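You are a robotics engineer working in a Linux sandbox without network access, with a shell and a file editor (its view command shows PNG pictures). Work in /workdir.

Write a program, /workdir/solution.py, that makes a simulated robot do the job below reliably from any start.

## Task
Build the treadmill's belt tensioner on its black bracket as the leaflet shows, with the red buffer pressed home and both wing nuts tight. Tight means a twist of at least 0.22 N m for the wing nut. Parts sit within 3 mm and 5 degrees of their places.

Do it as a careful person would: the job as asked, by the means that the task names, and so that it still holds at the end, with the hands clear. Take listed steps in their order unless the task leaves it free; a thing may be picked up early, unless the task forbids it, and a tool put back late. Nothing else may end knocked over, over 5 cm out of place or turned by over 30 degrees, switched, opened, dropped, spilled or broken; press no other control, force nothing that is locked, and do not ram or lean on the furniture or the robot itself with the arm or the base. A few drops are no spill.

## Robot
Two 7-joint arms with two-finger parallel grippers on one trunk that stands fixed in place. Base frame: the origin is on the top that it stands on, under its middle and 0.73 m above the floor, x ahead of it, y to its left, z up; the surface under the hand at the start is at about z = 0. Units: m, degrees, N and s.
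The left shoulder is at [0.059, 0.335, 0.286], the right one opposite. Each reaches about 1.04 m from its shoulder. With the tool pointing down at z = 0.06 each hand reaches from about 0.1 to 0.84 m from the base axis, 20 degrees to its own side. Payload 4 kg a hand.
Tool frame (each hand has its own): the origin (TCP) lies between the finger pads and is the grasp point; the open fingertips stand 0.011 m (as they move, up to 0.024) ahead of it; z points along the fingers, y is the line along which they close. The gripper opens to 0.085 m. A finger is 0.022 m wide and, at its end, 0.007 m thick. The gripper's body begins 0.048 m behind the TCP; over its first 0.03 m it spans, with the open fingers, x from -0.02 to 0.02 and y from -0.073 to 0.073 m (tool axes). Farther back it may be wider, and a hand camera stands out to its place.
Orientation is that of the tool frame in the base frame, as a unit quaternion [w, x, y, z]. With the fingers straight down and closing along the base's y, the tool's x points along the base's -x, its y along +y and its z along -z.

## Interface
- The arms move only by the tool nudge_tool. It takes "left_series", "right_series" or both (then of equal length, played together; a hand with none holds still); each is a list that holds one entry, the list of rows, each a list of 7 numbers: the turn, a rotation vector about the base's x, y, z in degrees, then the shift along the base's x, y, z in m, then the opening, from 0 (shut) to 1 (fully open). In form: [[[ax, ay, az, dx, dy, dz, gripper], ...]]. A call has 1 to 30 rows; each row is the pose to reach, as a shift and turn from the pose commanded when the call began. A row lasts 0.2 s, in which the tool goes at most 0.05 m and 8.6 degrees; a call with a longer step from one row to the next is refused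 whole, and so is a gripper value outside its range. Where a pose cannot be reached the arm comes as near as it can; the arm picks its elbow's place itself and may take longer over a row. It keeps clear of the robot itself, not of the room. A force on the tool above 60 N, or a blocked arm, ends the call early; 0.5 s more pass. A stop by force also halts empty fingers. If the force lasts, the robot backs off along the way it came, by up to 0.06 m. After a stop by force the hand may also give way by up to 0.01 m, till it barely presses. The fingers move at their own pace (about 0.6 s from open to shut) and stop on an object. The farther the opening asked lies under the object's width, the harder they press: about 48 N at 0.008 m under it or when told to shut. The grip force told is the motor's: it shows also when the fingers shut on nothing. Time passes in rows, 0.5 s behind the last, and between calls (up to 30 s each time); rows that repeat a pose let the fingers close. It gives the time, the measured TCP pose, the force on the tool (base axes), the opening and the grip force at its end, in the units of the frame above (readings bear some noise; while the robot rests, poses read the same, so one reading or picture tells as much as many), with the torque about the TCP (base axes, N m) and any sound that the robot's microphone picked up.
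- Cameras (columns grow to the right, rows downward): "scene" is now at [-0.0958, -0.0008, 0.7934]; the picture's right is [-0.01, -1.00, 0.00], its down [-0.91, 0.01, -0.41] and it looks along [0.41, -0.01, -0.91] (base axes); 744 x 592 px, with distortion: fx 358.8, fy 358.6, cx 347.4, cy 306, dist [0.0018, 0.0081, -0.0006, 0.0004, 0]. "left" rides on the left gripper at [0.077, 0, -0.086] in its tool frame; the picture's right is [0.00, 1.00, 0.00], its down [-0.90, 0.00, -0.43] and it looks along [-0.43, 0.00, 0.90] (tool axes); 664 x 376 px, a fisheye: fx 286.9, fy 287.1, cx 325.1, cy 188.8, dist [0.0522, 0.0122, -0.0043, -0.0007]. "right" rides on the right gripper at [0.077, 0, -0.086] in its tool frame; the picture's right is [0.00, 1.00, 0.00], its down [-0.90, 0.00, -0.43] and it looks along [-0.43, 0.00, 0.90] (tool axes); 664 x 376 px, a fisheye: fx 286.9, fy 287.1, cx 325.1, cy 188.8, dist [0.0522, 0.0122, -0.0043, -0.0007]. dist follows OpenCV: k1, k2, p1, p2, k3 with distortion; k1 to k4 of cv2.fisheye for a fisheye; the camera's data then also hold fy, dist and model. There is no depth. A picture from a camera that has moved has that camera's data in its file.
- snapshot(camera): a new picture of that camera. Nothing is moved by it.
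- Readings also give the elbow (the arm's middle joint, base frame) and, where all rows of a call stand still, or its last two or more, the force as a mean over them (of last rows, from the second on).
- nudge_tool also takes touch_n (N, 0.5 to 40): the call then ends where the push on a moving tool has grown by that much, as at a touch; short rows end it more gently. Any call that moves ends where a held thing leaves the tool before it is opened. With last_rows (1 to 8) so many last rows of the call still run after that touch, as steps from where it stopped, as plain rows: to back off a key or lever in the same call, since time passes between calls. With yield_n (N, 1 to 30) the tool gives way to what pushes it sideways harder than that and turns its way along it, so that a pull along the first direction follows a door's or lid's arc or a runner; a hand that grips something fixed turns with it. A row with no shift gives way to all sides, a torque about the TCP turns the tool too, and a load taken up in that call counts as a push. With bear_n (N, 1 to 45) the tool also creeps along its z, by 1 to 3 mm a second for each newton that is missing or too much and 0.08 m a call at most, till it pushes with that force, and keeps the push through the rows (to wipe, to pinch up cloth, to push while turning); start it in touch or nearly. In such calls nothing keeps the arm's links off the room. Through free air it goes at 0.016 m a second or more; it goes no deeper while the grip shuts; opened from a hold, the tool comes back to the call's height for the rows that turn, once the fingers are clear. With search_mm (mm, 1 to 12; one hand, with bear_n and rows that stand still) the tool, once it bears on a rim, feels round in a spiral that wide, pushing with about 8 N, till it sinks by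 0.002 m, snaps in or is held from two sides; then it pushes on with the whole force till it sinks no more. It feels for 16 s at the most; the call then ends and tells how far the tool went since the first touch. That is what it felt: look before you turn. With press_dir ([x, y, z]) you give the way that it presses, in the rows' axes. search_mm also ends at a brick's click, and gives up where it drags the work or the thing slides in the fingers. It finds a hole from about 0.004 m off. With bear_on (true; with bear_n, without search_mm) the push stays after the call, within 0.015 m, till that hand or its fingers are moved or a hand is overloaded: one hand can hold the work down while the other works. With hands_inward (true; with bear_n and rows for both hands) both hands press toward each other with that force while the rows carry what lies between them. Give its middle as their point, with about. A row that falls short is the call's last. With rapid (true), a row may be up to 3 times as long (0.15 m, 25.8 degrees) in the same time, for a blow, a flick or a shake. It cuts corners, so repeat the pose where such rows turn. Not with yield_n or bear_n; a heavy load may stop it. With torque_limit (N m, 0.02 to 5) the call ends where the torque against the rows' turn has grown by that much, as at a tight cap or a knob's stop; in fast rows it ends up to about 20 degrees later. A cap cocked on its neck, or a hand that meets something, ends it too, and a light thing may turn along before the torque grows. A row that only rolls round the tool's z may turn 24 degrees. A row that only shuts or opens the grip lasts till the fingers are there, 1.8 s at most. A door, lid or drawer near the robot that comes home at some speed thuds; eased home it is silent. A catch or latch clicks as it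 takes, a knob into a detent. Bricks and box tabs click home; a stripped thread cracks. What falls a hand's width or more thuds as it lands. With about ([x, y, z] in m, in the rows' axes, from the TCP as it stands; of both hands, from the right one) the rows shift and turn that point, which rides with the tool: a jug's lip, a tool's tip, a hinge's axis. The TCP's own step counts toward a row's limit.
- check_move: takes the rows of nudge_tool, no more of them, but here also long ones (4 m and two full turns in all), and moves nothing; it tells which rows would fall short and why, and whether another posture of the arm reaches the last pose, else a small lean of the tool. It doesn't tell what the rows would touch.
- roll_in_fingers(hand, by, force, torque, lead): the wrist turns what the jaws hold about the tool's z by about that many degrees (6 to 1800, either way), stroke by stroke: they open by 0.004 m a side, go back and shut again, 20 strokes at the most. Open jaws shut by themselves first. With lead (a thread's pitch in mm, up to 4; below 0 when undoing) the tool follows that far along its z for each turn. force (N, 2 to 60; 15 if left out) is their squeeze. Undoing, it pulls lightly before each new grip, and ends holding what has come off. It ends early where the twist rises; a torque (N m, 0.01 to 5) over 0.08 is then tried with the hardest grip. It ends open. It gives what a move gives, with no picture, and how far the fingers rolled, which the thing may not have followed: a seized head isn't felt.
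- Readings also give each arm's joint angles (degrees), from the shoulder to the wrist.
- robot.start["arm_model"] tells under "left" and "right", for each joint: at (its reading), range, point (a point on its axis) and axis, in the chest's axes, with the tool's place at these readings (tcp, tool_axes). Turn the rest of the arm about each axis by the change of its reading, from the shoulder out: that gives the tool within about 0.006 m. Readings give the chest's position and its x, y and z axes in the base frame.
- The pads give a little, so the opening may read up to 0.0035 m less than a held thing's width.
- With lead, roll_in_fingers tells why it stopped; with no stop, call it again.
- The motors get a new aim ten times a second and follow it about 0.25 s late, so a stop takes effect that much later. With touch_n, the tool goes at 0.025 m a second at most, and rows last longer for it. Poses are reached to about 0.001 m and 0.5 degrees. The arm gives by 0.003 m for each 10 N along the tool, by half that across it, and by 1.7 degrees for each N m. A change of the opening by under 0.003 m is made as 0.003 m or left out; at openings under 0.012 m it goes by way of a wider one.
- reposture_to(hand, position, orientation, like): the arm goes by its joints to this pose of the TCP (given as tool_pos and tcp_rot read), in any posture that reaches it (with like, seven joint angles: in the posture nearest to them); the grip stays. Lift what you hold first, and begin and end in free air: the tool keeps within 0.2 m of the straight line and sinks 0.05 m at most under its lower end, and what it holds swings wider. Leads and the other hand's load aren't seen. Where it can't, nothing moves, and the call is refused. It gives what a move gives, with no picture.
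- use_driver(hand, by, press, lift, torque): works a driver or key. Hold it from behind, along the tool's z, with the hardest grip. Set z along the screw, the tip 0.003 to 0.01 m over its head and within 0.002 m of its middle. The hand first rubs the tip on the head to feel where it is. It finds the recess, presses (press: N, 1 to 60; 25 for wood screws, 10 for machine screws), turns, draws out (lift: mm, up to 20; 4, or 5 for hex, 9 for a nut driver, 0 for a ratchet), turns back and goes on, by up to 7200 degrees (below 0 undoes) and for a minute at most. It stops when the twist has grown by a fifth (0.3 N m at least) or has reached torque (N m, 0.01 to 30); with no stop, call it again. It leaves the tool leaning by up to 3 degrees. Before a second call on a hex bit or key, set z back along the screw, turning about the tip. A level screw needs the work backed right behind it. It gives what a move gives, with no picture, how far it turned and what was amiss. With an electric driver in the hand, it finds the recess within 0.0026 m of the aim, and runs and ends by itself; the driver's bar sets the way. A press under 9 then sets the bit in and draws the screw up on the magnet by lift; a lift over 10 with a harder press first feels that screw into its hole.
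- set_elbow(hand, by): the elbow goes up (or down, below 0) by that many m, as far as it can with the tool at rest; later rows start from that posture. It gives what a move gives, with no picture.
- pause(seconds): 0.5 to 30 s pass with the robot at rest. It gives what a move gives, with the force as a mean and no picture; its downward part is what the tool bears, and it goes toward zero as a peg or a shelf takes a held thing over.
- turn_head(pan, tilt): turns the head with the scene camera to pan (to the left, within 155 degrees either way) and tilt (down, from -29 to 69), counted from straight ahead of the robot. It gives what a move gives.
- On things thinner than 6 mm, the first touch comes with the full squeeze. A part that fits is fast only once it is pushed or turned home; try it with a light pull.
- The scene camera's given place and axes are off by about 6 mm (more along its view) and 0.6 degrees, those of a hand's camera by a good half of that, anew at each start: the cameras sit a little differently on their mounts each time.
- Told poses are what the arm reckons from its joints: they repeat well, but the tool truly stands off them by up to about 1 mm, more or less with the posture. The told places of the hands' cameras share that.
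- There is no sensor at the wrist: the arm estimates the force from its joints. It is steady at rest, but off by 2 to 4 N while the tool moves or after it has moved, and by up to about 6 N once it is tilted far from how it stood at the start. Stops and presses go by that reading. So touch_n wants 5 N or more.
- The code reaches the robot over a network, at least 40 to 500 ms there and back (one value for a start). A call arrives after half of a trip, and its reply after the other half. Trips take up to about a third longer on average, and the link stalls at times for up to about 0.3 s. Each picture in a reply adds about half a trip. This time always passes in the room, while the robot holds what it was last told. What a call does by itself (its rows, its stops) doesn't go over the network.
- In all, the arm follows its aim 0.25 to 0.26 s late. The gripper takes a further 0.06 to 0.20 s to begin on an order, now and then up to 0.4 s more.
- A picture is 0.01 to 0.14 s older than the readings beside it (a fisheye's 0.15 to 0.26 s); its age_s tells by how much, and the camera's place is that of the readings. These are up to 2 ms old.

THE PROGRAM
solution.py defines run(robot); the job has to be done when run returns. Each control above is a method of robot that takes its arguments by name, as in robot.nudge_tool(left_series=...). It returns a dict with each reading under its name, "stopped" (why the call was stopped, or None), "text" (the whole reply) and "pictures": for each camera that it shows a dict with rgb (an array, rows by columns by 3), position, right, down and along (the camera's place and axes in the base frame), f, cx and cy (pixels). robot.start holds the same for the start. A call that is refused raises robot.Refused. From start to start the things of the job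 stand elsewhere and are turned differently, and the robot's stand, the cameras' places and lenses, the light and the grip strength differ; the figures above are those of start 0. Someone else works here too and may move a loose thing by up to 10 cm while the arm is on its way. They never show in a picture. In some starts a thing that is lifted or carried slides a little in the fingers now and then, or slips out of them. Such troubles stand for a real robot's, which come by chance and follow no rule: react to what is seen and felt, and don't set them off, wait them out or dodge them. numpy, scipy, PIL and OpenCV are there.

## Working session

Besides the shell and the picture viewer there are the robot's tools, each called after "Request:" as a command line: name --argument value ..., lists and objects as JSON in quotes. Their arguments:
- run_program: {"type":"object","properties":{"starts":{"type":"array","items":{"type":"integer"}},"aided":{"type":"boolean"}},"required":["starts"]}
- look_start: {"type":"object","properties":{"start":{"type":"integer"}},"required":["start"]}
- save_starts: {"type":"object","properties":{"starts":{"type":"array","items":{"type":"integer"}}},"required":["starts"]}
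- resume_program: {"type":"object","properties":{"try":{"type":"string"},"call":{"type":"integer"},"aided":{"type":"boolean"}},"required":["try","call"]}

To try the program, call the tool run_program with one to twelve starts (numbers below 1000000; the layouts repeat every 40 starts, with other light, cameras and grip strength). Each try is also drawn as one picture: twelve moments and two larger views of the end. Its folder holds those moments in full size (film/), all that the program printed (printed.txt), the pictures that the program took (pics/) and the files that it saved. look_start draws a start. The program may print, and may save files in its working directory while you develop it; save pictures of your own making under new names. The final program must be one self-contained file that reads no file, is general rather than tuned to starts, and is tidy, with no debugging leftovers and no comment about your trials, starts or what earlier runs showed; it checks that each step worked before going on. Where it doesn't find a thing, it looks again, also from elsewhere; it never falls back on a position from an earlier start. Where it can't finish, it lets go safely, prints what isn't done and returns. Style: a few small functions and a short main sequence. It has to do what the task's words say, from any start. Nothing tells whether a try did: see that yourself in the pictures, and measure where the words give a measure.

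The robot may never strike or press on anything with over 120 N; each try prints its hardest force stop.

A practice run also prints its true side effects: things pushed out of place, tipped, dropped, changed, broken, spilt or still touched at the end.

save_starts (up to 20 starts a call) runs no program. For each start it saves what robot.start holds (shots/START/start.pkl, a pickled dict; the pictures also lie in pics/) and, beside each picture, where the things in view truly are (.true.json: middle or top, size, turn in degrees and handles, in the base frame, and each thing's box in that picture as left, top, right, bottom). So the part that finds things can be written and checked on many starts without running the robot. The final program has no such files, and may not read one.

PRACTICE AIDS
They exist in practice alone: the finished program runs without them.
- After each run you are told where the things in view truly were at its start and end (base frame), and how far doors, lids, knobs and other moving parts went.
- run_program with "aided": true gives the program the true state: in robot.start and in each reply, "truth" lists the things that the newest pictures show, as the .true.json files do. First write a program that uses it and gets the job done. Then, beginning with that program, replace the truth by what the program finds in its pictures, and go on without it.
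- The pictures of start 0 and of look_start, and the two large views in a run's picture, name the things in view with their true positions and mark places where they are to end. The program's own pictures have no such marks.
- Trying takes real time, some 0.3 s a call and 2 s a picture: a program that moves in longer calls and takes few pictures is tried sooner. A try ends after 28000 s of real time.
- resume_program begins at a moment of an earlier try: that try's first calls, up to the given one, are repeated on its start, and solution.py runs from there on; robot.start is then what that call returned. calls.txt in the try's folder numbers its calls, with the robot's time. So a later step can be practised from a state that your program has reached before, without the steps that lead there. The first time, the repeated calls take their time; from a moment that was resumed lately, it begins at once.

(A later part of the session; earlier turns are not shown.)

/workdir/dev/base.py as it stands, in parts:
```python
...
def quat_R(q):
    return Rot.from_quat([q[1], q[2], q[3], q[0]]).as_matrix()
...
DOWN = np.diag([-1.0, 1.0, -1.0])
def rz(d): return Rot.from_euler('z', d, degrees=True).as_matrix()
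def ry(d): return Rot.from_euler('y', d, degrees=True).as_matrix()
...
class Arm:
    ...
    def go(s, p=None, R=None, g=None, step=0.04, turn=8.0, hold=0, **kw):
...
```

```bash
cd /workdir; ls runs/003_start0 runs/003_start0/pics runs/003_start0/film; cat runs/003_start0/calls.txt | head -8; python3 -c "
import cv2, glob, numpy as np
fs=sorted(glob.glob('runs/003_start0/pics/*left.png'))
print(fs)
ims=[cv2.imread(f)[::-1,::-1] for f in fs[-12:]]
for k in range(3):
    cv2.imwrite(f'/tmp/l{k}.png', np.vstack([np.hstack(ims[4*k:4*k+2]),np.hstack(ims[4*k+2:4*k+4])]))
"
```

```text
runs/003_start0:
calls.txt
film
film.png
pics
printed.txt
solution.py

runs/003_start0/film:
00_0s.png
01_6s.png
02_6s.png
03_11s.png
04_11s.png
05_19s.png
06_19s.png
07_25s.png
08_25s.png
09_25s.png
10_25s.png
11_25s.png

runs/003_start0/pics:
000_left.json
000_left.png
000_right.json
000_right.png
000_scene.json
000_scene.png
003_left.json
003_left.png
006_left.json
006_left.png
008_left.json
008_left.png
010_left.json
010_left.png
013_left.json
013_left.png
015_left.json
015_left.png
017_left.json
017_left.png
019_left.json
019_left.png
022_left.json
022_left.png
024_left.json
024_left.png
026_left.json
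026_left.png
029_left.json
029_left.png
030_scene.json
030_scene.png
1 1.4 s nudge_tool
2 3.8 s nudge_tool
3 4.0 s snapshot
4 5.6 s nudge_tool
5 5.8 s snapshot
6 7.2 s nudge_tool
7 7.4 s snapshot
8 8.8 s nudge_tool
['runs/003_start0/pics/000_left.png', 'runs/003_start0/pics/003_left.png', 'runs/003_start0/pics/006_left.png', 'runs/003_start0/pics/008_left.png', 'runs/003_start0/pics/010_left.png', 'runs/003_start0/pics/013_left.png', 'runs/003_start0/pics/015_left.png', 'runs/003_start0/pics/017_left.png', 'runs/003_start0/pics/019_left.png', 'runs/003_start0/pics/022_left.png', 'runs/003_start0/pics/024_left.png', 'runs/003_start0/pics/026_left.png', 'runs/003_start0/pics/029_left.png']
```

View /workdir/runs/003_start0/film.png

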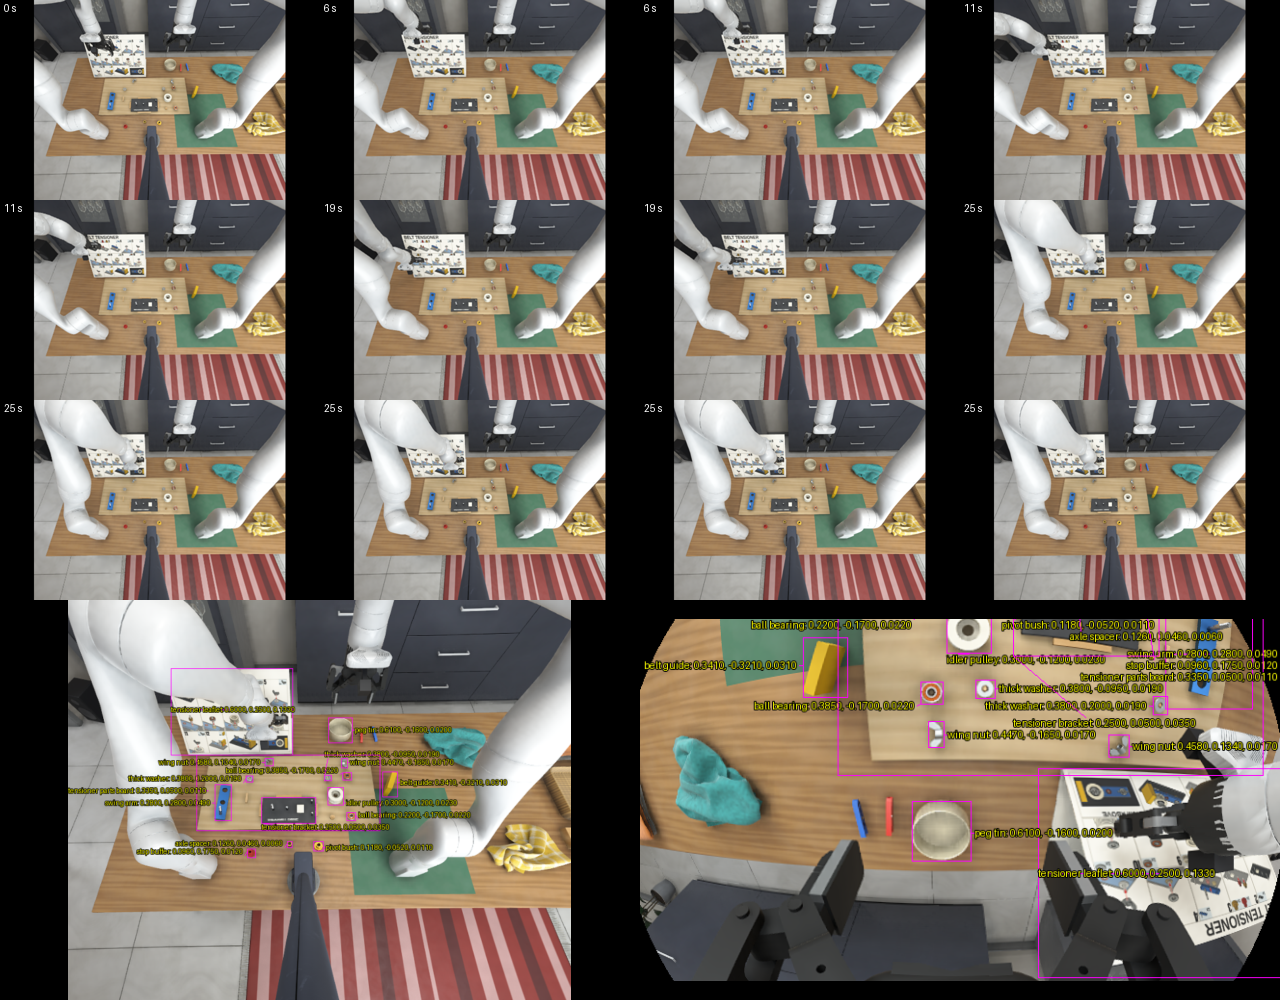

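View /tmp/l1.png

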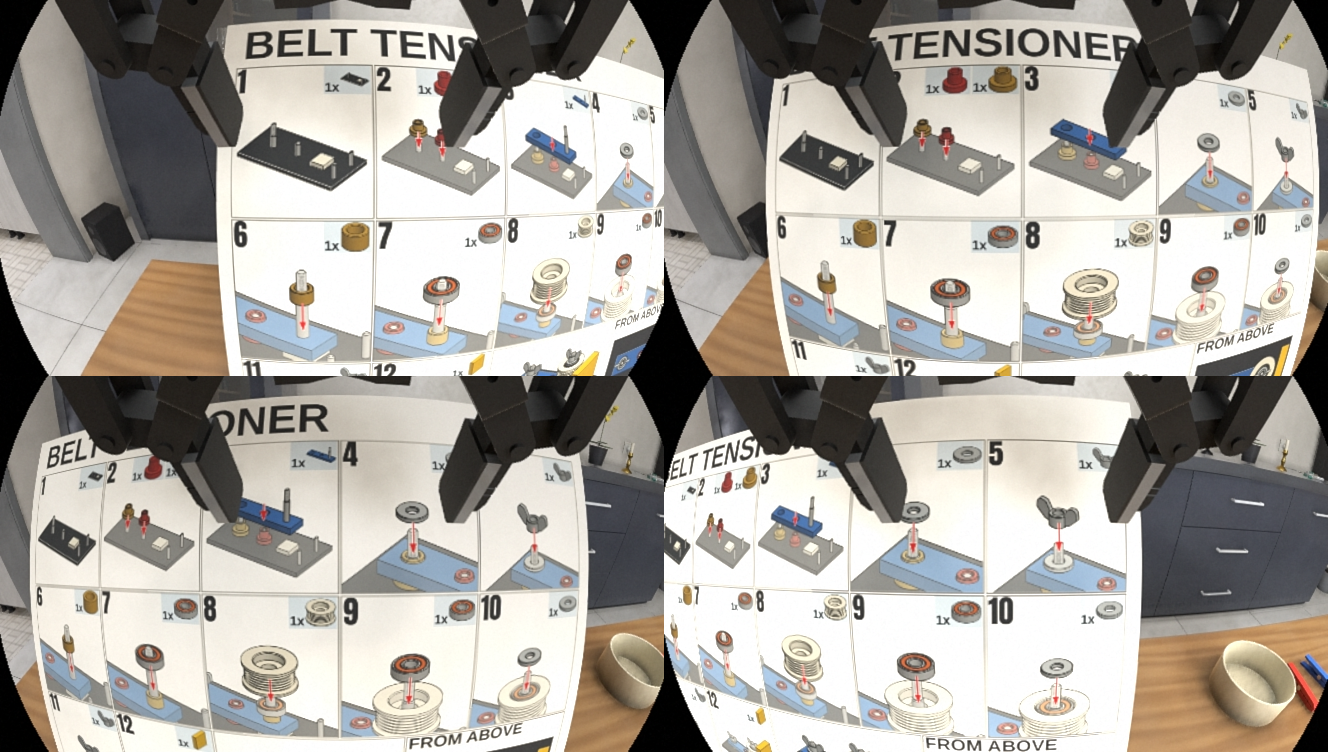

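```bash
cd /workdir; python3 -c "
import cv2, glob, numpy as np
fs=sorted(glob.glob('runs/003_start0/pics/*left.png'))
ims=[cv2.imread(f)[::-1,::-1] for f in fs[-12:]]
def up(im,x0,y0,x1,y1,s): return cv2.resize(im[y0:y1,x0:x1],None,fx=s,fy=s,interpolation=cv2.INTER_CUBIC)
cv2.imwrite('/tmp/a.png', np.vstack([up(ims[9],100,130,600,340,3),up(ims[11],0,130,500,340,3)]))
cv2.imwrite('/tmp/b.png', np.vstack([up(ims[4],220,60,600,220,4),up(ims[5],190,60,570,220,4)]))
"
```

```text
(no output)
```

View /tmp/a.png

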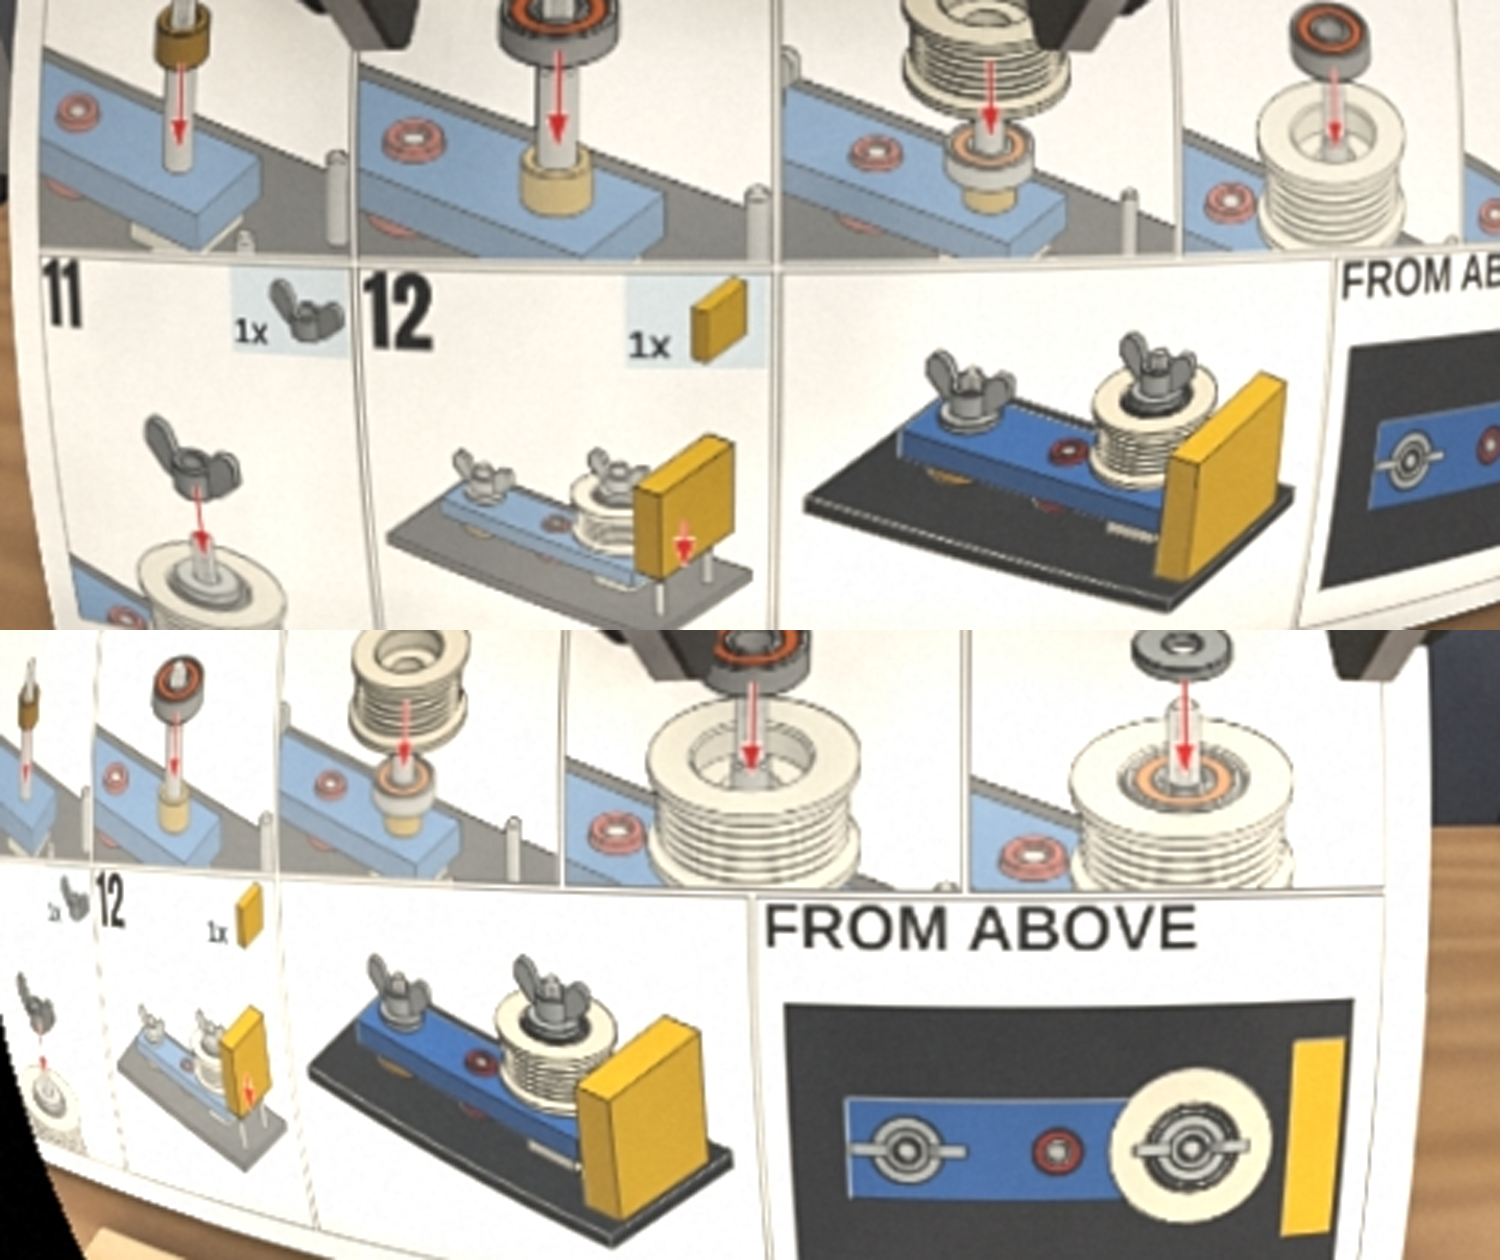

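View /tmp/b.png

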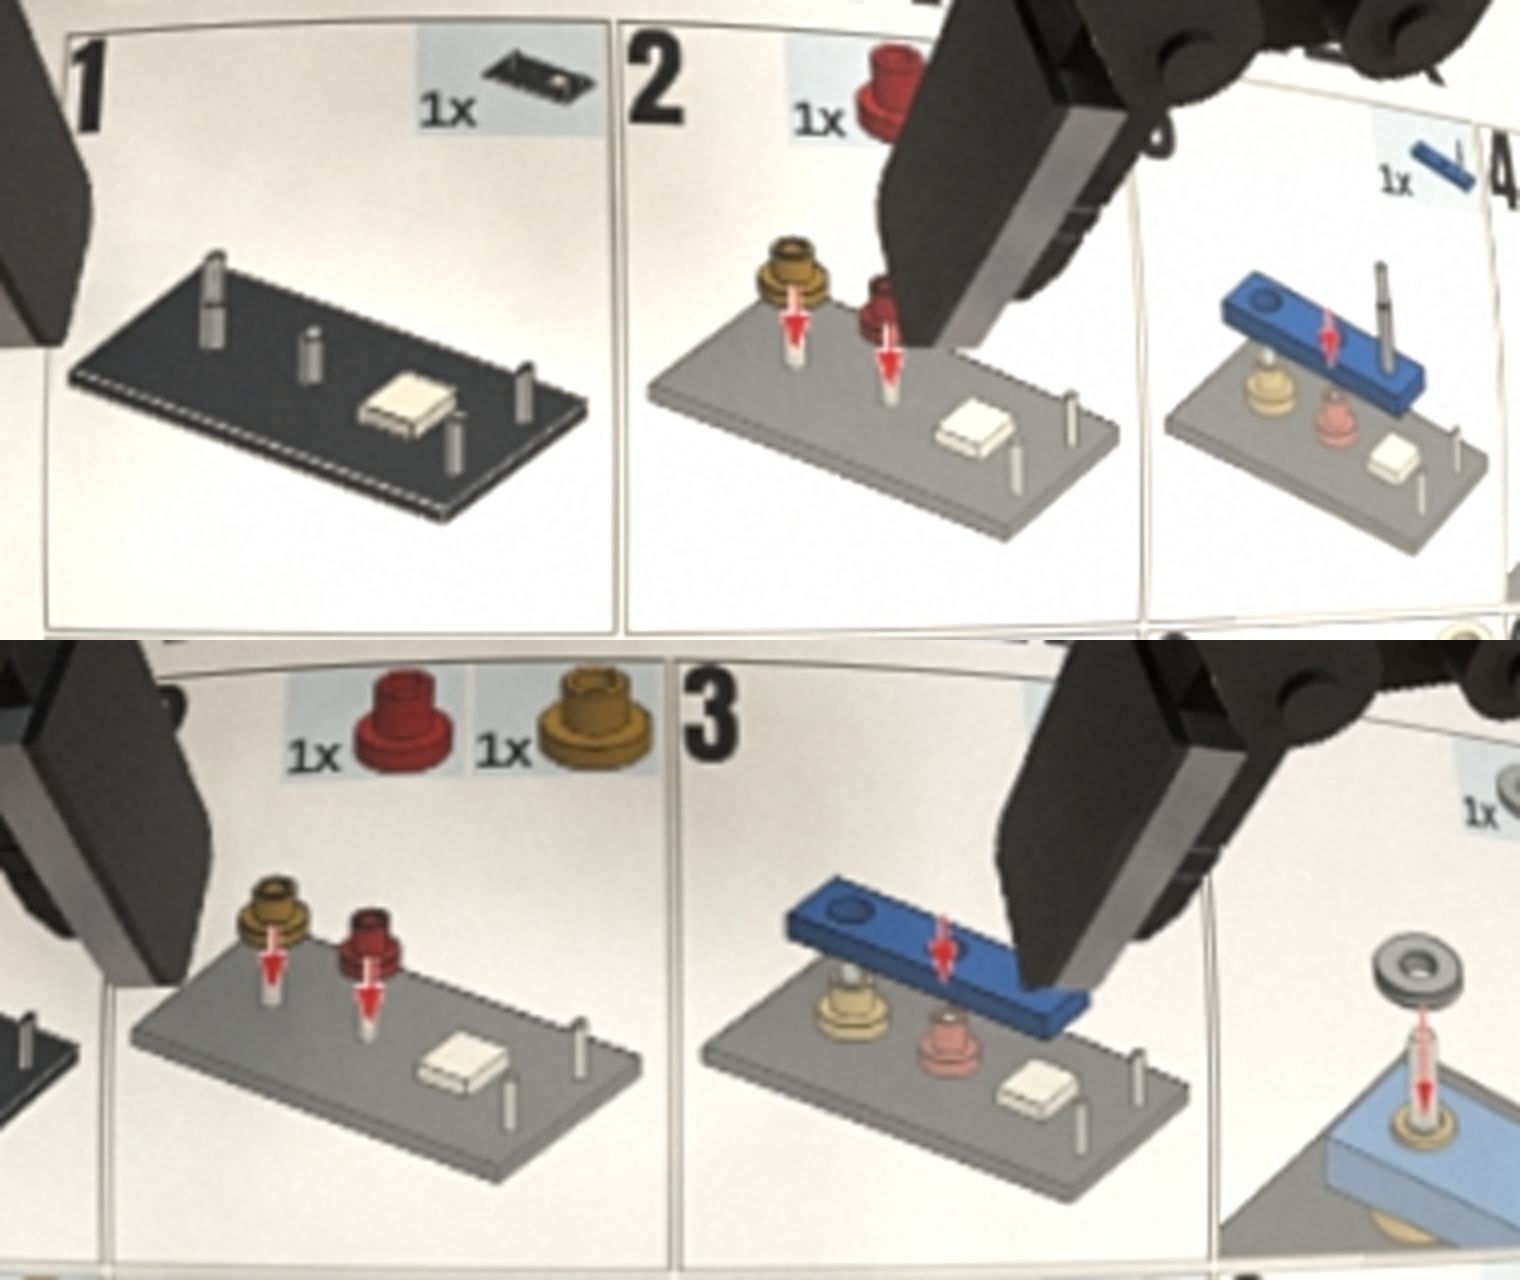

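```bash
cd /workdir; cat > dev/truth.py <<'EOF'
import json, numpy as np
def things(i):
    out=[]
    for c in ('scene','left','right'):
        for th in json.load(open(f'/workdir/shots/{i}/pics/000_{c}.true.json'))['things']:
            if not any(o['name']==th['name'] and np.allclose(o['centre'],th['centre'],atol=0.002) for o in out): out.append(th)
    return out
EOF
python3 -c "
import sys; sys.path.insert(0,'dev')
from truth import *
ab={'pivot bush':'bush','swing arm':'arm','axle spacer':'spc','idler pulley':'pul','belt guide':'gd','stop buffer':'buf','wing nut':'nut'}
names=set()
for i in range(40):
    T=things(i); names|={t['name'] for t in T}
    b=[t for t in T if t['name']=='tensioner parts board'][0]
    s=f\"{i:2d} B{b['centre'][0]*1000:.0f},{b['centre'][1]*1000:.0f},{b['centre'][2]*1000:.0f}y{b['yaw']:.0f}\"
    for t in T:
        if t['name'] in ab:
            c=t['centre']; s+=f\" {ab[t['name']]}{c[0]*1000:.0f},{c[1]*1000:.0f},{c[2]*1000:.0f}\"+(f\"/t{t['tilt']}\" if t['tilt'] else '')
    nw=sum(t['name']=='thick washer' and t['tilt']==0 and t['yaw']==-90 for t in T); nb=sum(t['name']=='ball bearing' and t['tilt']==0 and t['yaw']==-90 for t in T)
    print(s, nw, nb)
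print(names)
"
```

```text
 0 B335,50,11y-90 bush118,-52,11 arm280,280,49/t16 spc126,46,6 pul300,-120,23 gd341,-321,31 buf96,175,12 nut458,134,17/t90 nut447,-165,17/t90 2 2
 1 B335,-50,11y-90 bush155,209,11 arm268,157,50/t4 spc170,-88,6 pul87,-192,14 gd262,-342,40 buf200,149,21 nut358,65,17/t90 nut350,-138,17/t90 2 2
 2 B335,50,11y-90 bush122,10,11 arm302,349,46 spc243,-110,15 pul99,-138,14 gd133,-242,9/t90 buf171,284,16/t37 nut370,95,19 nut419,-23,17/t90 2 2
 3 B335,-100,11y-90 bush151,88,11 arm259,184,51/t8 spc145,-155,6 pul110,-50,14 gd228,-418,40 buf167,-219,12 nut362,-2,17/t90 nut379,-407,17/t90 2 2
 4 B335,-150,11y-90 bush261,25,20 arm250,181,44/t15 spc183,-303,15 pul300,-320,23 gd253,-445,40 buf122,-142,12 nut402,-47,17/t90 nut480,-193,17/t90 2 2Traceback (most recent call last):
  File "<string>", line 8, in <module>
    b=[t for t in T if t['name']=='tensioner parts board'][0]
      ~~~~~~~~~~~~~~~~~~~~~~~~~~~~~~~~~~~~~~~~~~~~~~~~~~~~^^^
IndexError: list index out of range
```

```bash
cd /workdir; python3 -c "
import sys; sys.path.insert(0,'dev')
from truth import *
ab={'pivot bush':'bush','swing arm':'arm','axle spacer':'spc','idler pulley':'pul','belt guide':'gd','stop buffer':'buf','wing nut':'nut'}
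names=set()
for i in range(5,40):
    T=things(i); names|={t['name'] for t in T}
    b=[t for t in T if t['name']=='thick washer'][0]
    s=f\"{i:2d} B{b['centre'][0]*1000-45:.0f},{b['centre'][1]*1000-150:.0f}\"
    for t in T:
        if t['name'] in ab:
            c=t['centre']; s+=f\" {ab[t['name']]}{c[0]*1000:.0f},{c[1]*1000:.0f},{c[2]*1000:.0f}\"+(f\"/t{t['tilt']}\" if t['tilt'] else '')
    nw=sum(t['name']=='thick washer' and t['tilt']==0 and t['yaw']==-90 for t in T); nb=sum(t['name']=='ball bearing' and t['tilt']==0 and t['yaw']==-90 for t in T)
    print(s, nw, nb)
print(names)
"
```

```text
 5 B335,-100 bush151,224,11 arm248,106,46 spc288,-256,15 pul106,-77,14 gd182,-381,40 buf78,76,12 nut433,-3,17/t90 nut457,-312,17/t90 2 2
 6 B285,0 bush103,-6,11 arm159,178,46 spc88,-90,6 pul250,-147,23 gd265,-272,40 buf52,127,12 nut314,228,17/t90 nut429,-241,17/t90 2 2
 7 B335,-50 bush245,133,20 arm238,249,46 spc134,-89,6 pul311,-232,23 gd216,-405,14/t99 buf181,182,21 nut449,42,17/t90 nut391,-69,17/t90 2 2
 8 B335,-50 bush259,-182,20 arm137,198,42/t5 spc137,10,6 pul292,-244,23 gd223,-347,40 buf129,-121,12 nut411,11,17/t90 nut352,-139,17/t90 2 2
 9 B285,-100 bush101,87,11 arm195,135,49/t15 spc208,-219,15 pul250,-270,23 gd263,-380,40 buf64,-125,12 nut359,137,17/t90 nut342,-389,17/t90 2 2
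10 B285,0 bush108,58,11 arm226,220,50/t4 spc118,-20,6 pul249,-187,23 gd23,-202,31 buf135,252,21 nut352,93,17/t90 nut343,-95,17/t90 2 2
11 B335,50 bush165,171,15/t19 arm300,262,54 spc154,106,6 pul152,-52,18/t10 gd317,-186,40 buf151,279,12 nut351,269,17/t90 nut338,-8,17/t90 2 2
12 B335,-50 bush116,-110,11 arm272,141,51/t5 spc185,78,15 pul44,-111,14 gd299,-348,40 buf214,235,21 nut422,-5,17/t90 nut481,-248,17/t90 2 2
13 B335,0 bush152,288,11 arm300,212,54 spc128,18,6 pul95,-109,14 gd187,-286,40 buf222,274,21 nut436,100,17/t90 nut390,-314,17/t90 2 2
14 B335,-100 bush178,223,17/t33 arm310,155,54 spc163,-17,8/t90 pul292,-300,23 gd208,-451,9/t90 buf155,63,12 nut325,-76,17/t90 nut447,-316,17/t90 2 2
15 B335,-50 bush114,2,11 arm300,162,54 spc201,-183,15 pul306,-188,23 gd250,-327,40 buf210,149,21 nut470,41,17/t90 nut364,-72,17/t90 2 2
16 B335,-50 bush106,109,11 arm295,133,52/t5 spc126,11,6 pul100,-168,14 gd216,-394,31 buf191,250,21 nut401,-52,17/t90 nut481,-95,17/t90 2 2
17 B335,50 bush151,249,11 arm259,385,43/t21 spc132,-21,6 pul150,-109,14 gd65,-159,31 buf268,256,21 nut334,289,17/t90 nut481,-19,17/t90 2 2
18 B335,50 bush300,182,20 arm243,320,46 spc259,-94,15 pul120,5,14 gd155,-214,31 buf128,85,12 nut368,293,17/t90 nut430,-117,17/t90 2 2
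19 B335,50 bush189,210,20 arm193,352,46 spc163,-77,6 pul281,-135,23 gd37,-158,31 buf279,222,21 nut398,87,17/t90 nut445,-17,17/t90 2 2
20 B285,-50 bush143,83,20 arm268,188,50/t25 spc131,-177,15 pul51,-122,14 gd189,-362,40 buf8,149,12 nut430,-39,17/t90 nut373,-63,17/t90 2 2
21 B335,50 bush239,180,20 arm300,262,54 spc152,108,6 pul264,-106,23 gd224,-312,31 buf163,251,12 nut453,199,17/t90 nut457,-81,17/t90 2 2
22 B335,-100 bush299,93,20 arm145,146,37 spc142,-215,6 pul156,-271,19/t11 gd210,-387,40 buf202,184,21 nut457,-8,17/t90 nut483,-208,17/t90 2 2
23 B335,250 bush235,490,20 arm125,474,42/t4 spc170,266,10/t32 pul100,197,14 gd103,35,31 buf291,466,21 nut344,473,17/t90 nut459,207,17/t90 2 2
24 B285,50 bush38,144,11 arm258,344,49/t7 spc113,-67,6 pul239,-113,23 gd160,-260,40 buf186,363,21 nut408,125,17/t90 nut406,23,17/t90 2 2
25 B335,-100 bush227,197,20 arm176,99,46 spc239,-233,15 pul81,-230,14 gd279,-372,40 buf125,-119,12 nut440,30,17/t90 nut407,-394,17/t90 2 2
26 B335,-50 bush184,125,20 arm292,235,46 spc147,-127,6 pul303,-248,23 gd290,-361,40 buf126,227,12 nut353,13,17/t90 nut487,-127,17/t90 2 2
27 B335,-50 bush156,50,11 arm282,281,45/t7 spc185,-175,15 pul119,-28,14 gd221,-342,40 buf182,164,21 nut339,10,17/t90 nut423,-99,17/t90 2 2
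28 B335,-50 bush207,262,20 arm297,193,53/t6 spc124,-34,6 pul101,-131,14 gd132,-238,9/t90 buf280,88,21 nut476,86,17/t90 nut438,-100,17/t90 2 2
29 B335,-50 bush151,270,11 arm136,61,40/t15 spc267,115,15 pul156,-184,19/t11 gd310,-358,40 buf229,280,17/t32 nut371,-40,17/t90 nut446,-93,17/t90 2 2
30 B285,-50 bush123,202,17/t38 arm179,96,50/t5 spc110,-145,6 pul250,-220,23 gd293,-329,40 buf223,186,21 nut362,148,17/t90 nut291,-119,17/t90 2 2
31 B285,-100 bush183,33,20 arm157,126,46 spc79,-174,6 pul264,-256,23 gd169,-401,40 buf104,-11,12 nut416,-42,17/t90 nut306,-386,17/t90 2 2
32 B335,50 bush35,246,11 arm258,279,49/t16 spc169,-63,6 pul284,-100,23 gd315,-267,40 buf151,33,12 nut315,241,17/t90 nut474,-13,17/t90 2 2
33 B335,50 bush26,224,11 arm220,344,46 spc137,-30,6 pul141,83,14 gd232,-229,40 buf131,202,12 nut439,257,17/t90 nut482,-26,17/t90 2 2
34 B335,-150 bush97,21,11 arm170,159,45/t7 spc170,-114,10/t34 pul108,-185,14 gd294,-363,40 buf261,37,21 nut442,17,17/t90 nut384,-156,17/t90 2 2
35 B335,50 bush194,222,20 arm300,357,46 spc220,-105,23 pul119,-61,14 gd336,-187,40 buf158,147,12 nut462,65,17/t90 nut353,-264,17/t90 2 2
36 B285,50 bush81,120,11 arm247,285,52/t6 spc116,-12,6 pul250,-120,23 gd101,-209,31 buf161,313,21 nut417,123,17/t90 nut434,-125,17/t90 2 2
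37 B335,-150 bush172,120,17/t33 arm127,21,37 spc163,-143,8/t90 pul66,-163,14 gd288,-375,40 buf235,24,21 nut466,-66,17/t90 nut469,-384,17/t90 2 2
38 B335,0 bush224,251,20 arm300,212,54 spc169,30,6 pul153,-194,19/t10 gd313,-283,40 buf162,119,12 nut395,60,17/t90 nut413,-303,17/t90 2 2
39 B335,-150 bush50,72,11 arm210,185,44/t7 spc161,-204,6 pul300,-320,23 gd97,-456,31 buf167,-14,12 nut350,-123,17/t90 nut446,-283,17/t90 2 2
{'belt guide', 'peg', 'tensioner bracket', 'swing arm', 'axle spacer', 'stop buffer', 'tensioner parts board', 'teal t-shirt', 'thick washer', 'pivot bush', 'ball bearing', 'peg tin', 'idler pulley', 'tensioner leaflet', 'wing nut'}
```

```bash
cd /workdir; python3 -c "
import cv2, pickle, numpy as np
ims=[]
for i in (2,7,11,14,20,23,29,35):
    s=pickle.load(open(f'shots/{i}/start.pkl','rb'))
    im=s['pictures']['scene']['rgb'][:,:,::-1].copy()
    print(i, im.shape, s['head pan, tilt'], s['pictures']['scene']['position'], s['left_tool_pos'], s['right_tool_pos'], s['chest position'],s['pictures']['left']['rgb'].shape, s['pictures']['left']['f'])
    im=cv2.resize(im[170:440,110:610],None,fx=1.6,fy=1.6,interpolation=cv2.INTER_CUBIC)
    cv2.putText(im,str(i),(5,25),0,1,(0,0,255),2)
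    ims.append(im)
cv2.imwrite('/tmp/a.png', np.vstack([np.hstack(ims[2*k:2*k+2]) for k in range(4)]))
"
```

```text
Traceback (most recent call last):
  File "<string>", line 7, in <module>
    print(i, im.shape, s['head pan, tilt'], s['pictures']['scene']['position'], s['left_tool_pos'], s['right_tool_pos'], s['chest position'],s['pictures']['left']['rgb'].shape, s['pictures']['left']['f'])
                       ~^^^^^^^^^^^^^^^^^^
KeyError: 'head pan, tilt'
```

View /tmp/a.png

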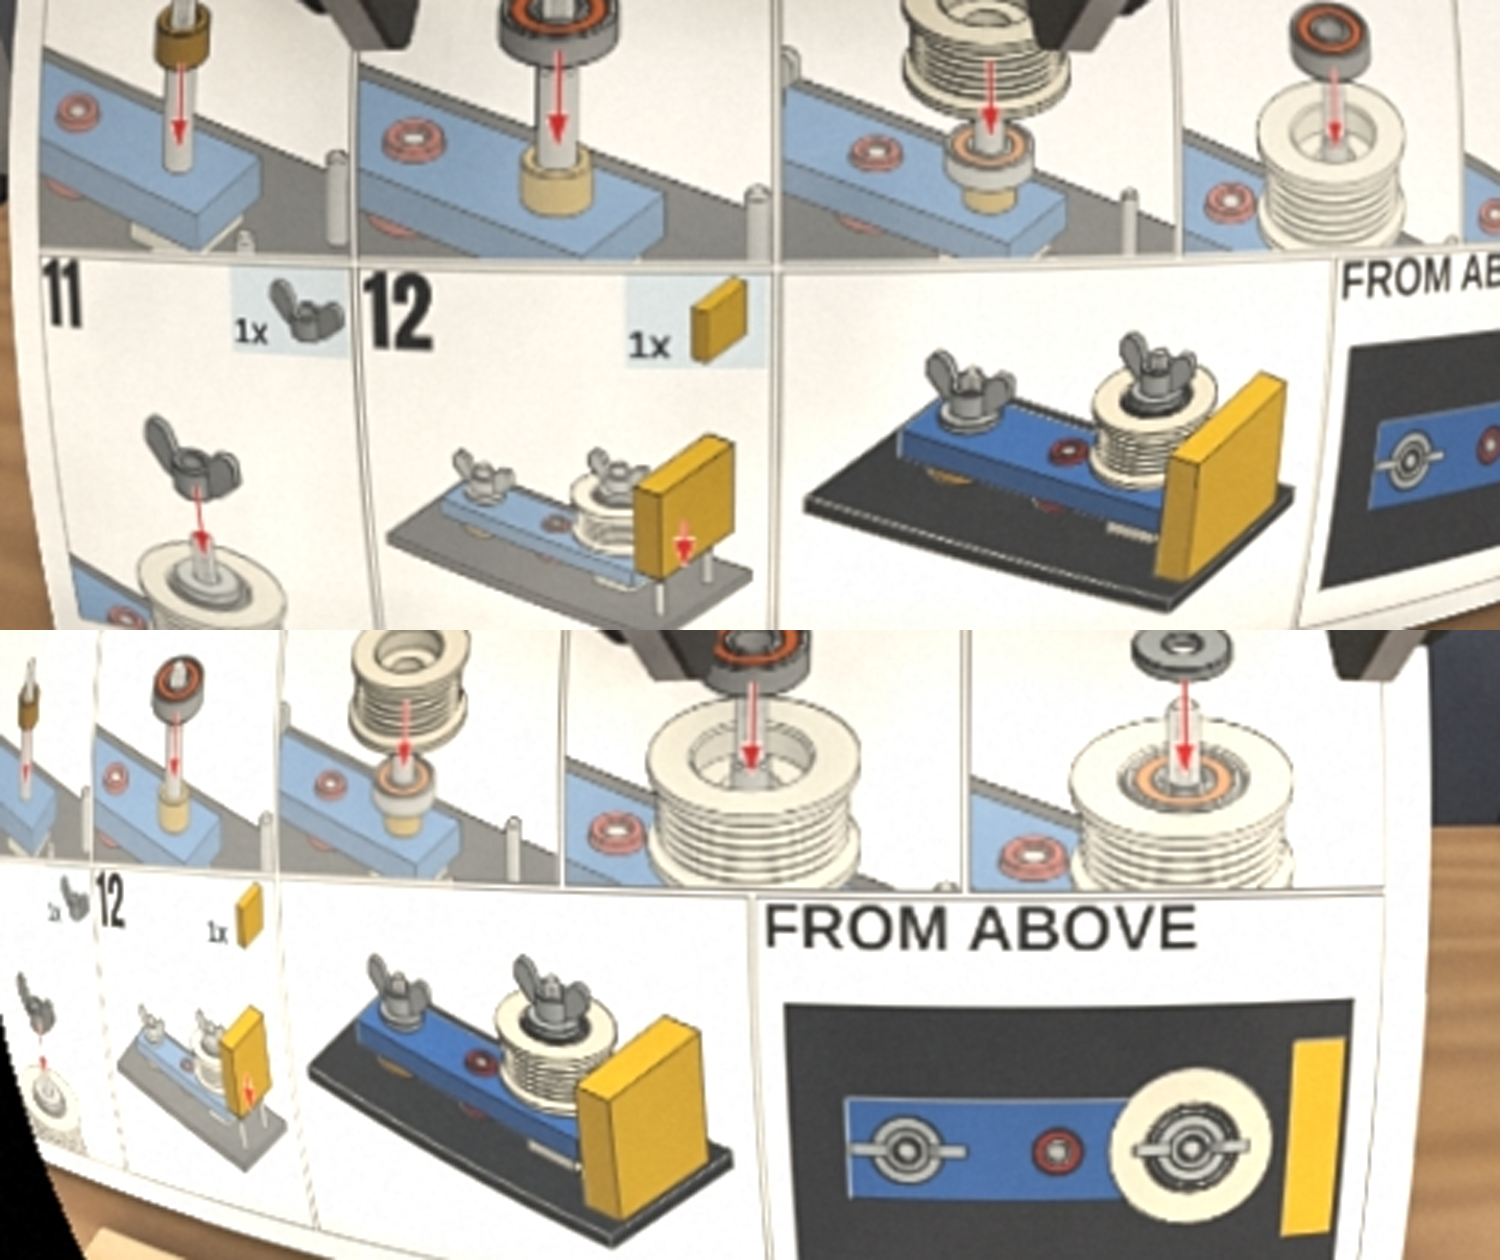

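```bash
cd /workdir; python3 -c "
import cv2, pickle, numpy as np
ims=[]
for i in range(40):
    s=pickle.load(open(f'shots/{i}/start.pkl','rb'))
    p=s['pictures']
    if i<12 or i==23: print(i, s.get('head pan, tilt'), p['scene']['position'],p['scene']['along'], p['scene']['f'], s['left_tool_pos'], s['right_tool_pos'], s['right_tcp_rot'], p['left']['f'], p['right']['f'], s['left_joint angles'][6], s['right_joint angles'][6])
for i in (2,7,11,14,20,23):
    s=pickle.load(open(f'shots/{i}/start.pkl','rb'))
    im=s['pictures']['scene']['rgb'][:,:,::-1].copy()
    im=cv2.resize(im[170:440,110:610],None,fx=1.5,fy=1.5,interpolation=cv2.INTER_CUBIC)
    cv2.putText(im,str(i),(5,25),0,1,(0,0,255),2)
    ims.append(im)
cv2.imwrite('/tmp/c.png', np.vstack([np.hstack(ims[2*k:2*k+2]) for k in range(3)]))
"
```

```text
0 [-0.7, 65.7] [-0.0958 -0.0008  0.7934] [ 0.4108 -0.0053 -0.9117] 358.8 [0.4667, 0.2785, 0.2748] [0.4385, -0.1385, 0.3323] [0.0, 0.0, 1.0, 0.0] 286.9 286.9 164.8 141.4
1 None [-0.7526 -0.9574  0.8923] [ 0.6119  0.6263 -0.483 ] 836.9 [0.4206, 0.1857, 0.3205] [0.4315, -0.1596, 0.3087] [0.0, 0.0, 1.0, 0.0] 286.9 286.9 142.5 141.5
2 None [-0.4592 -0.5651  0.9981] [ 0.5149  0.5022 -0.6947] 836.9 [0.4165, 0.1946, 0.3185] [0.43, -0.1623, 0.3031] [-0.001, -0.001, 1.0, 0.0] 286.9 286.9 148.2 142.6
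3 [-19.2, 65.3] [-0.0996 -0.0211  0.7951] [ 0.394  -0.1377 -0.9087] 346.0 [0.3747, -0.0375, 0.2606] [0.4363, -0.5496, 0.2723] [0.0, 0.0, 1.0, 0.0] 286.9 286.9 126.2 -138.5
4 [-11.7, 63.2] [-0.0957 -0.0133  0.8005] [ 0.4419 -0.0913 -0.8924] 339.6 [0.3751, -0.0308, 0.267] [0.4954, -0.5662, 0.2528] [0.0, 0.0, 1.0, 0.0] 286.9 286.9 121.8 -138.3
5 None [-0.1996 -1.1766  0.788 ] [ 0.3255  0.8104 -0.487 ] 836.9 [0.454, 0.0744, 0.3459] [0.4679, -0.4506, 0.3475] [0.001, 0.0, 1.0, 0.0] 286.9 286.9 141.8 -141.4
6 None [-0.5405 -0.4837  1.2763] [ 0.5329  0.3413 -0.7743] 836.9 [0.4538, 0.0737, 0.355] [0.4577, -0.2928, 0.2891] [0.0, 0.0, 1.0, 0.0] 286.9 286.9 141.6 135.2
7 None [-0.4075 -0.994   1.3569] [ 0.3486  0.5796 -0.7366] 836.9 [0.4426, 0.1268, 0.329] [0.4619, -0.2873, 0.3302] [0.0, -0.001, 1.0, 0.0] 286.9 286.9 142.1 143.8
8 [-13.9, 67.0] [-0.1013 -0.0145  0.7963] [ 0.3796 -0.0938 -0.9204] 294.9 [0.5413, -0.0452, 0.2932] [0.4714, -0.5193, 0.2524] [0.0, 0.0, 1.0, 0.0] 286.9 286.9 140.4 -139.5
9 None [-0.4813 -1.6672  0.9785] [ 0.3881  0.8062 -0.4466] 836.9 [0.3719, -0.0547, 0.2687] [0.4563, -0.5981, 0.2625] [0.001, 0.0, 1.0, 0.0] 286.9 286.9 131.7 -137.5
10 None [-0.2809 -0.3882  1.4899] [ 0.31    0.3109 -0.8984] 836.9 [0.4911, 0.2316, 0.2639] [0.4403, -0.132, 0.3289] [0.0, 0.0, 1.0, 0.0] 286.9 286.9 146.7 139.7
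11 [16.4, 68.8] [-0.1044  0.0164  0.7945] [ 0.3477  0.1021 -0.932 ] 379.8 [0.414, 0.3998, 0.311] [0.3756, -0.0263, 0.3154] [0.0, 0.0, 1.0, 0.0] 286.9 286.9 144.7 135.1
23 None [-0.3118 -0.7021  0.8224] [ 0.402   0.7471 -0.5293] 836.9 [0.4029, 0.4808, 0.3064] [0.3758, 0.0151, 0.3504] [0.0, 0.0, 1.0, 0.0] 286.9 286.9 -151.7 133.2
```

View /tmp/c.png

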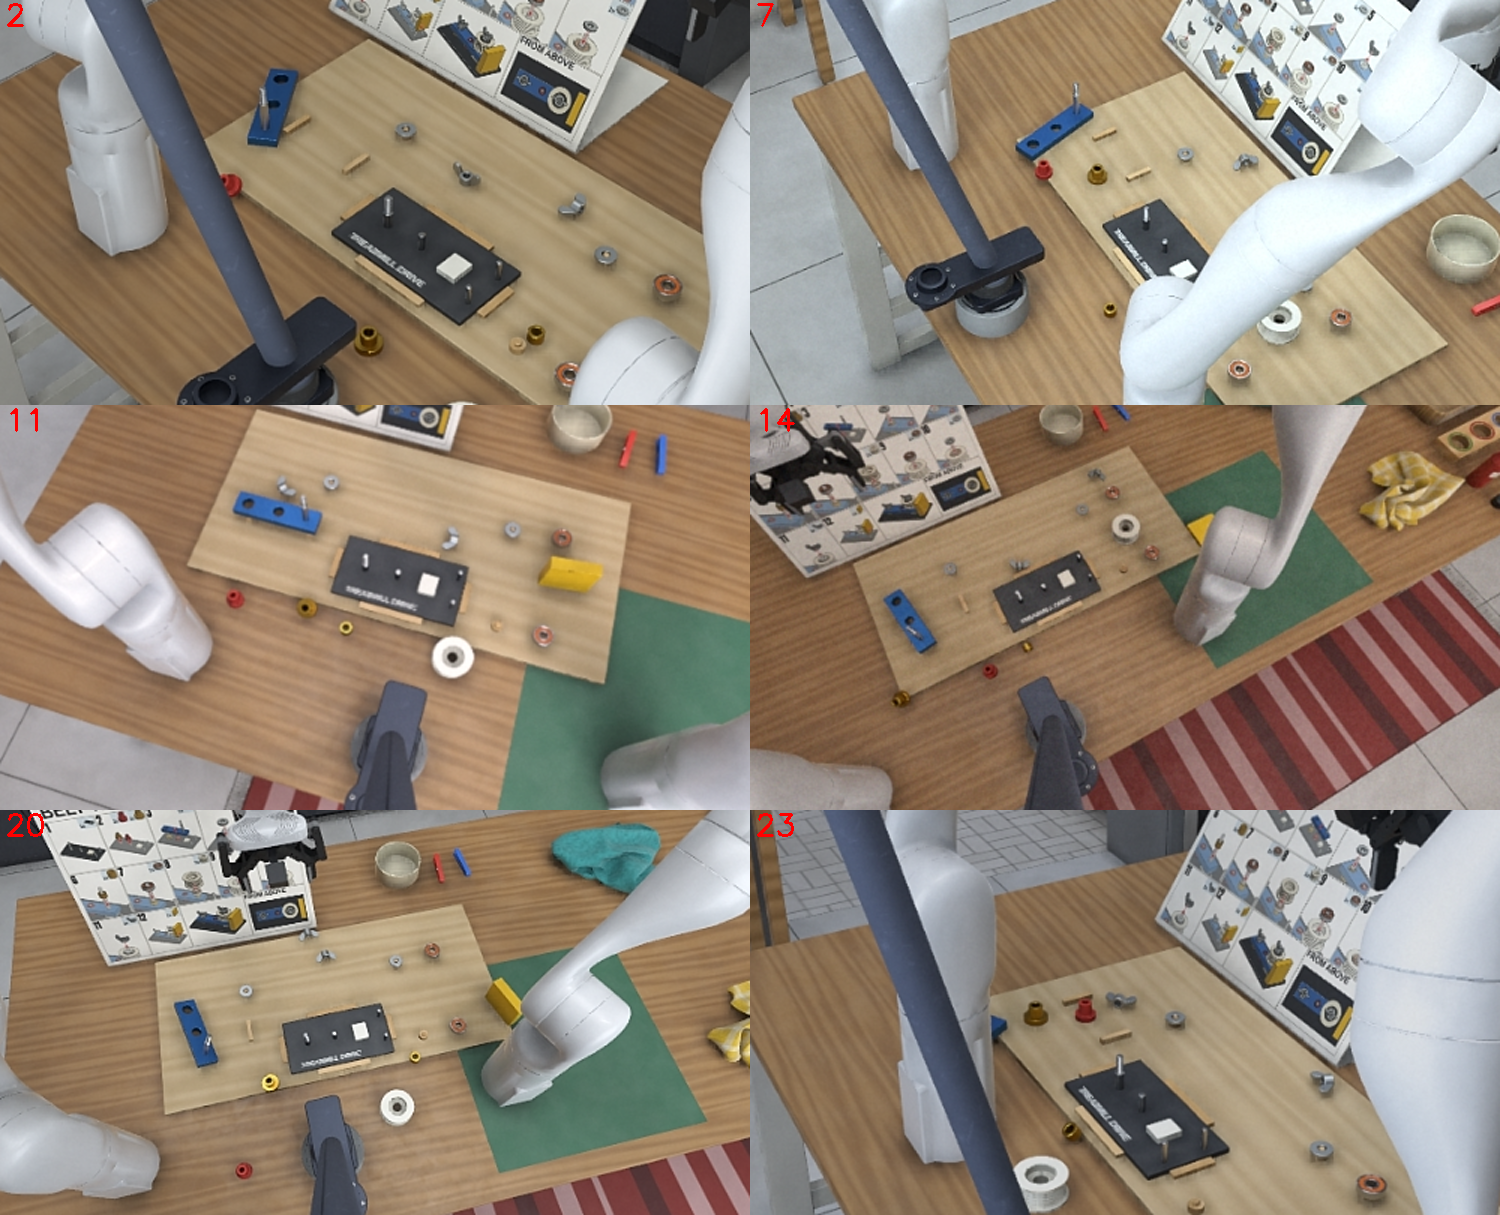

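```bash
cd /workdir
cat dev/base.py > solution.py; cat >> solution.py <<'EOF'
CAM = np.array([0.077, 0, -0.086]); ALONG = np.array([-0.43, 0, 0.903])
def look(robot, A, target, yaw, tilt, dist):
    R = rz(yaw) @ ry(-tilt) @ DOWN
    d = R @ (ry(3) @ ALONG)
    p = np.array(target) - d * dist - R @ CAM
    A.go(np.r_[A.p[:2], max(A.p[2], 0.14)])
    A.go(np.r_[p[:2], max(p[2], 0.14)], R)
    o = A.go(p, R)
    err = np.linalg.norm(np.array(o[A.n + '_tool_pos']) - p)
    if err > 0.003 or o['stopped']:
        print('short', target, yaw, tilt, err, o['stopped'], o['text'][:200])
        A.p = np.array(o[A.n + '_tool_pos']); A.R = quat_R(o[A.n + '_tcp_rot'])
    s = robot.snapshot(camera=A.n)
    LOG.append((A.n, target, {k: v for k, v in s.items()}, o))
LOG = []
def run(robot):
    L = Arm(robot, 'left'); Rr = Arm(robot, 'right')
    Rr.go([0.40, -0.45, 0.30])
    b = [0.25, 0.05, 0.03]
    for yaw, tilt, dist in ((0, -25, .22), (0, 0, .2), (0, 25, .17), (45, 0, .2), (90, 0, .2), (90, 25, .2), (135, 0, .2), (180, 0, .2), (180, 30, .17), (225, 0, .2), (270, 0, .2), (270, 25, .2), (180, -20, .2), (90, -20, .2)):
        look(robot, L, b, yaw, tilt, dist)
    for t, z in (([0.38, 0.2, 0.019], .15), ([0.458, 0.134, 0.017], .15)):
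        for yaw, tilt in ((90, -20), (50, 15), (0, 0)):
            look(robot, L, t, yaw, tilt, z)
    for yaw, tilt in ((90, 0), (180, 0), (180, 30)):
        look(robot, L, [0.3, 0.28, 0.03], yaw, tilt, .21)
    pickle.dump(LOG, open('log.pkl', 'wb'))
EOF
```

```text
(no output)
```

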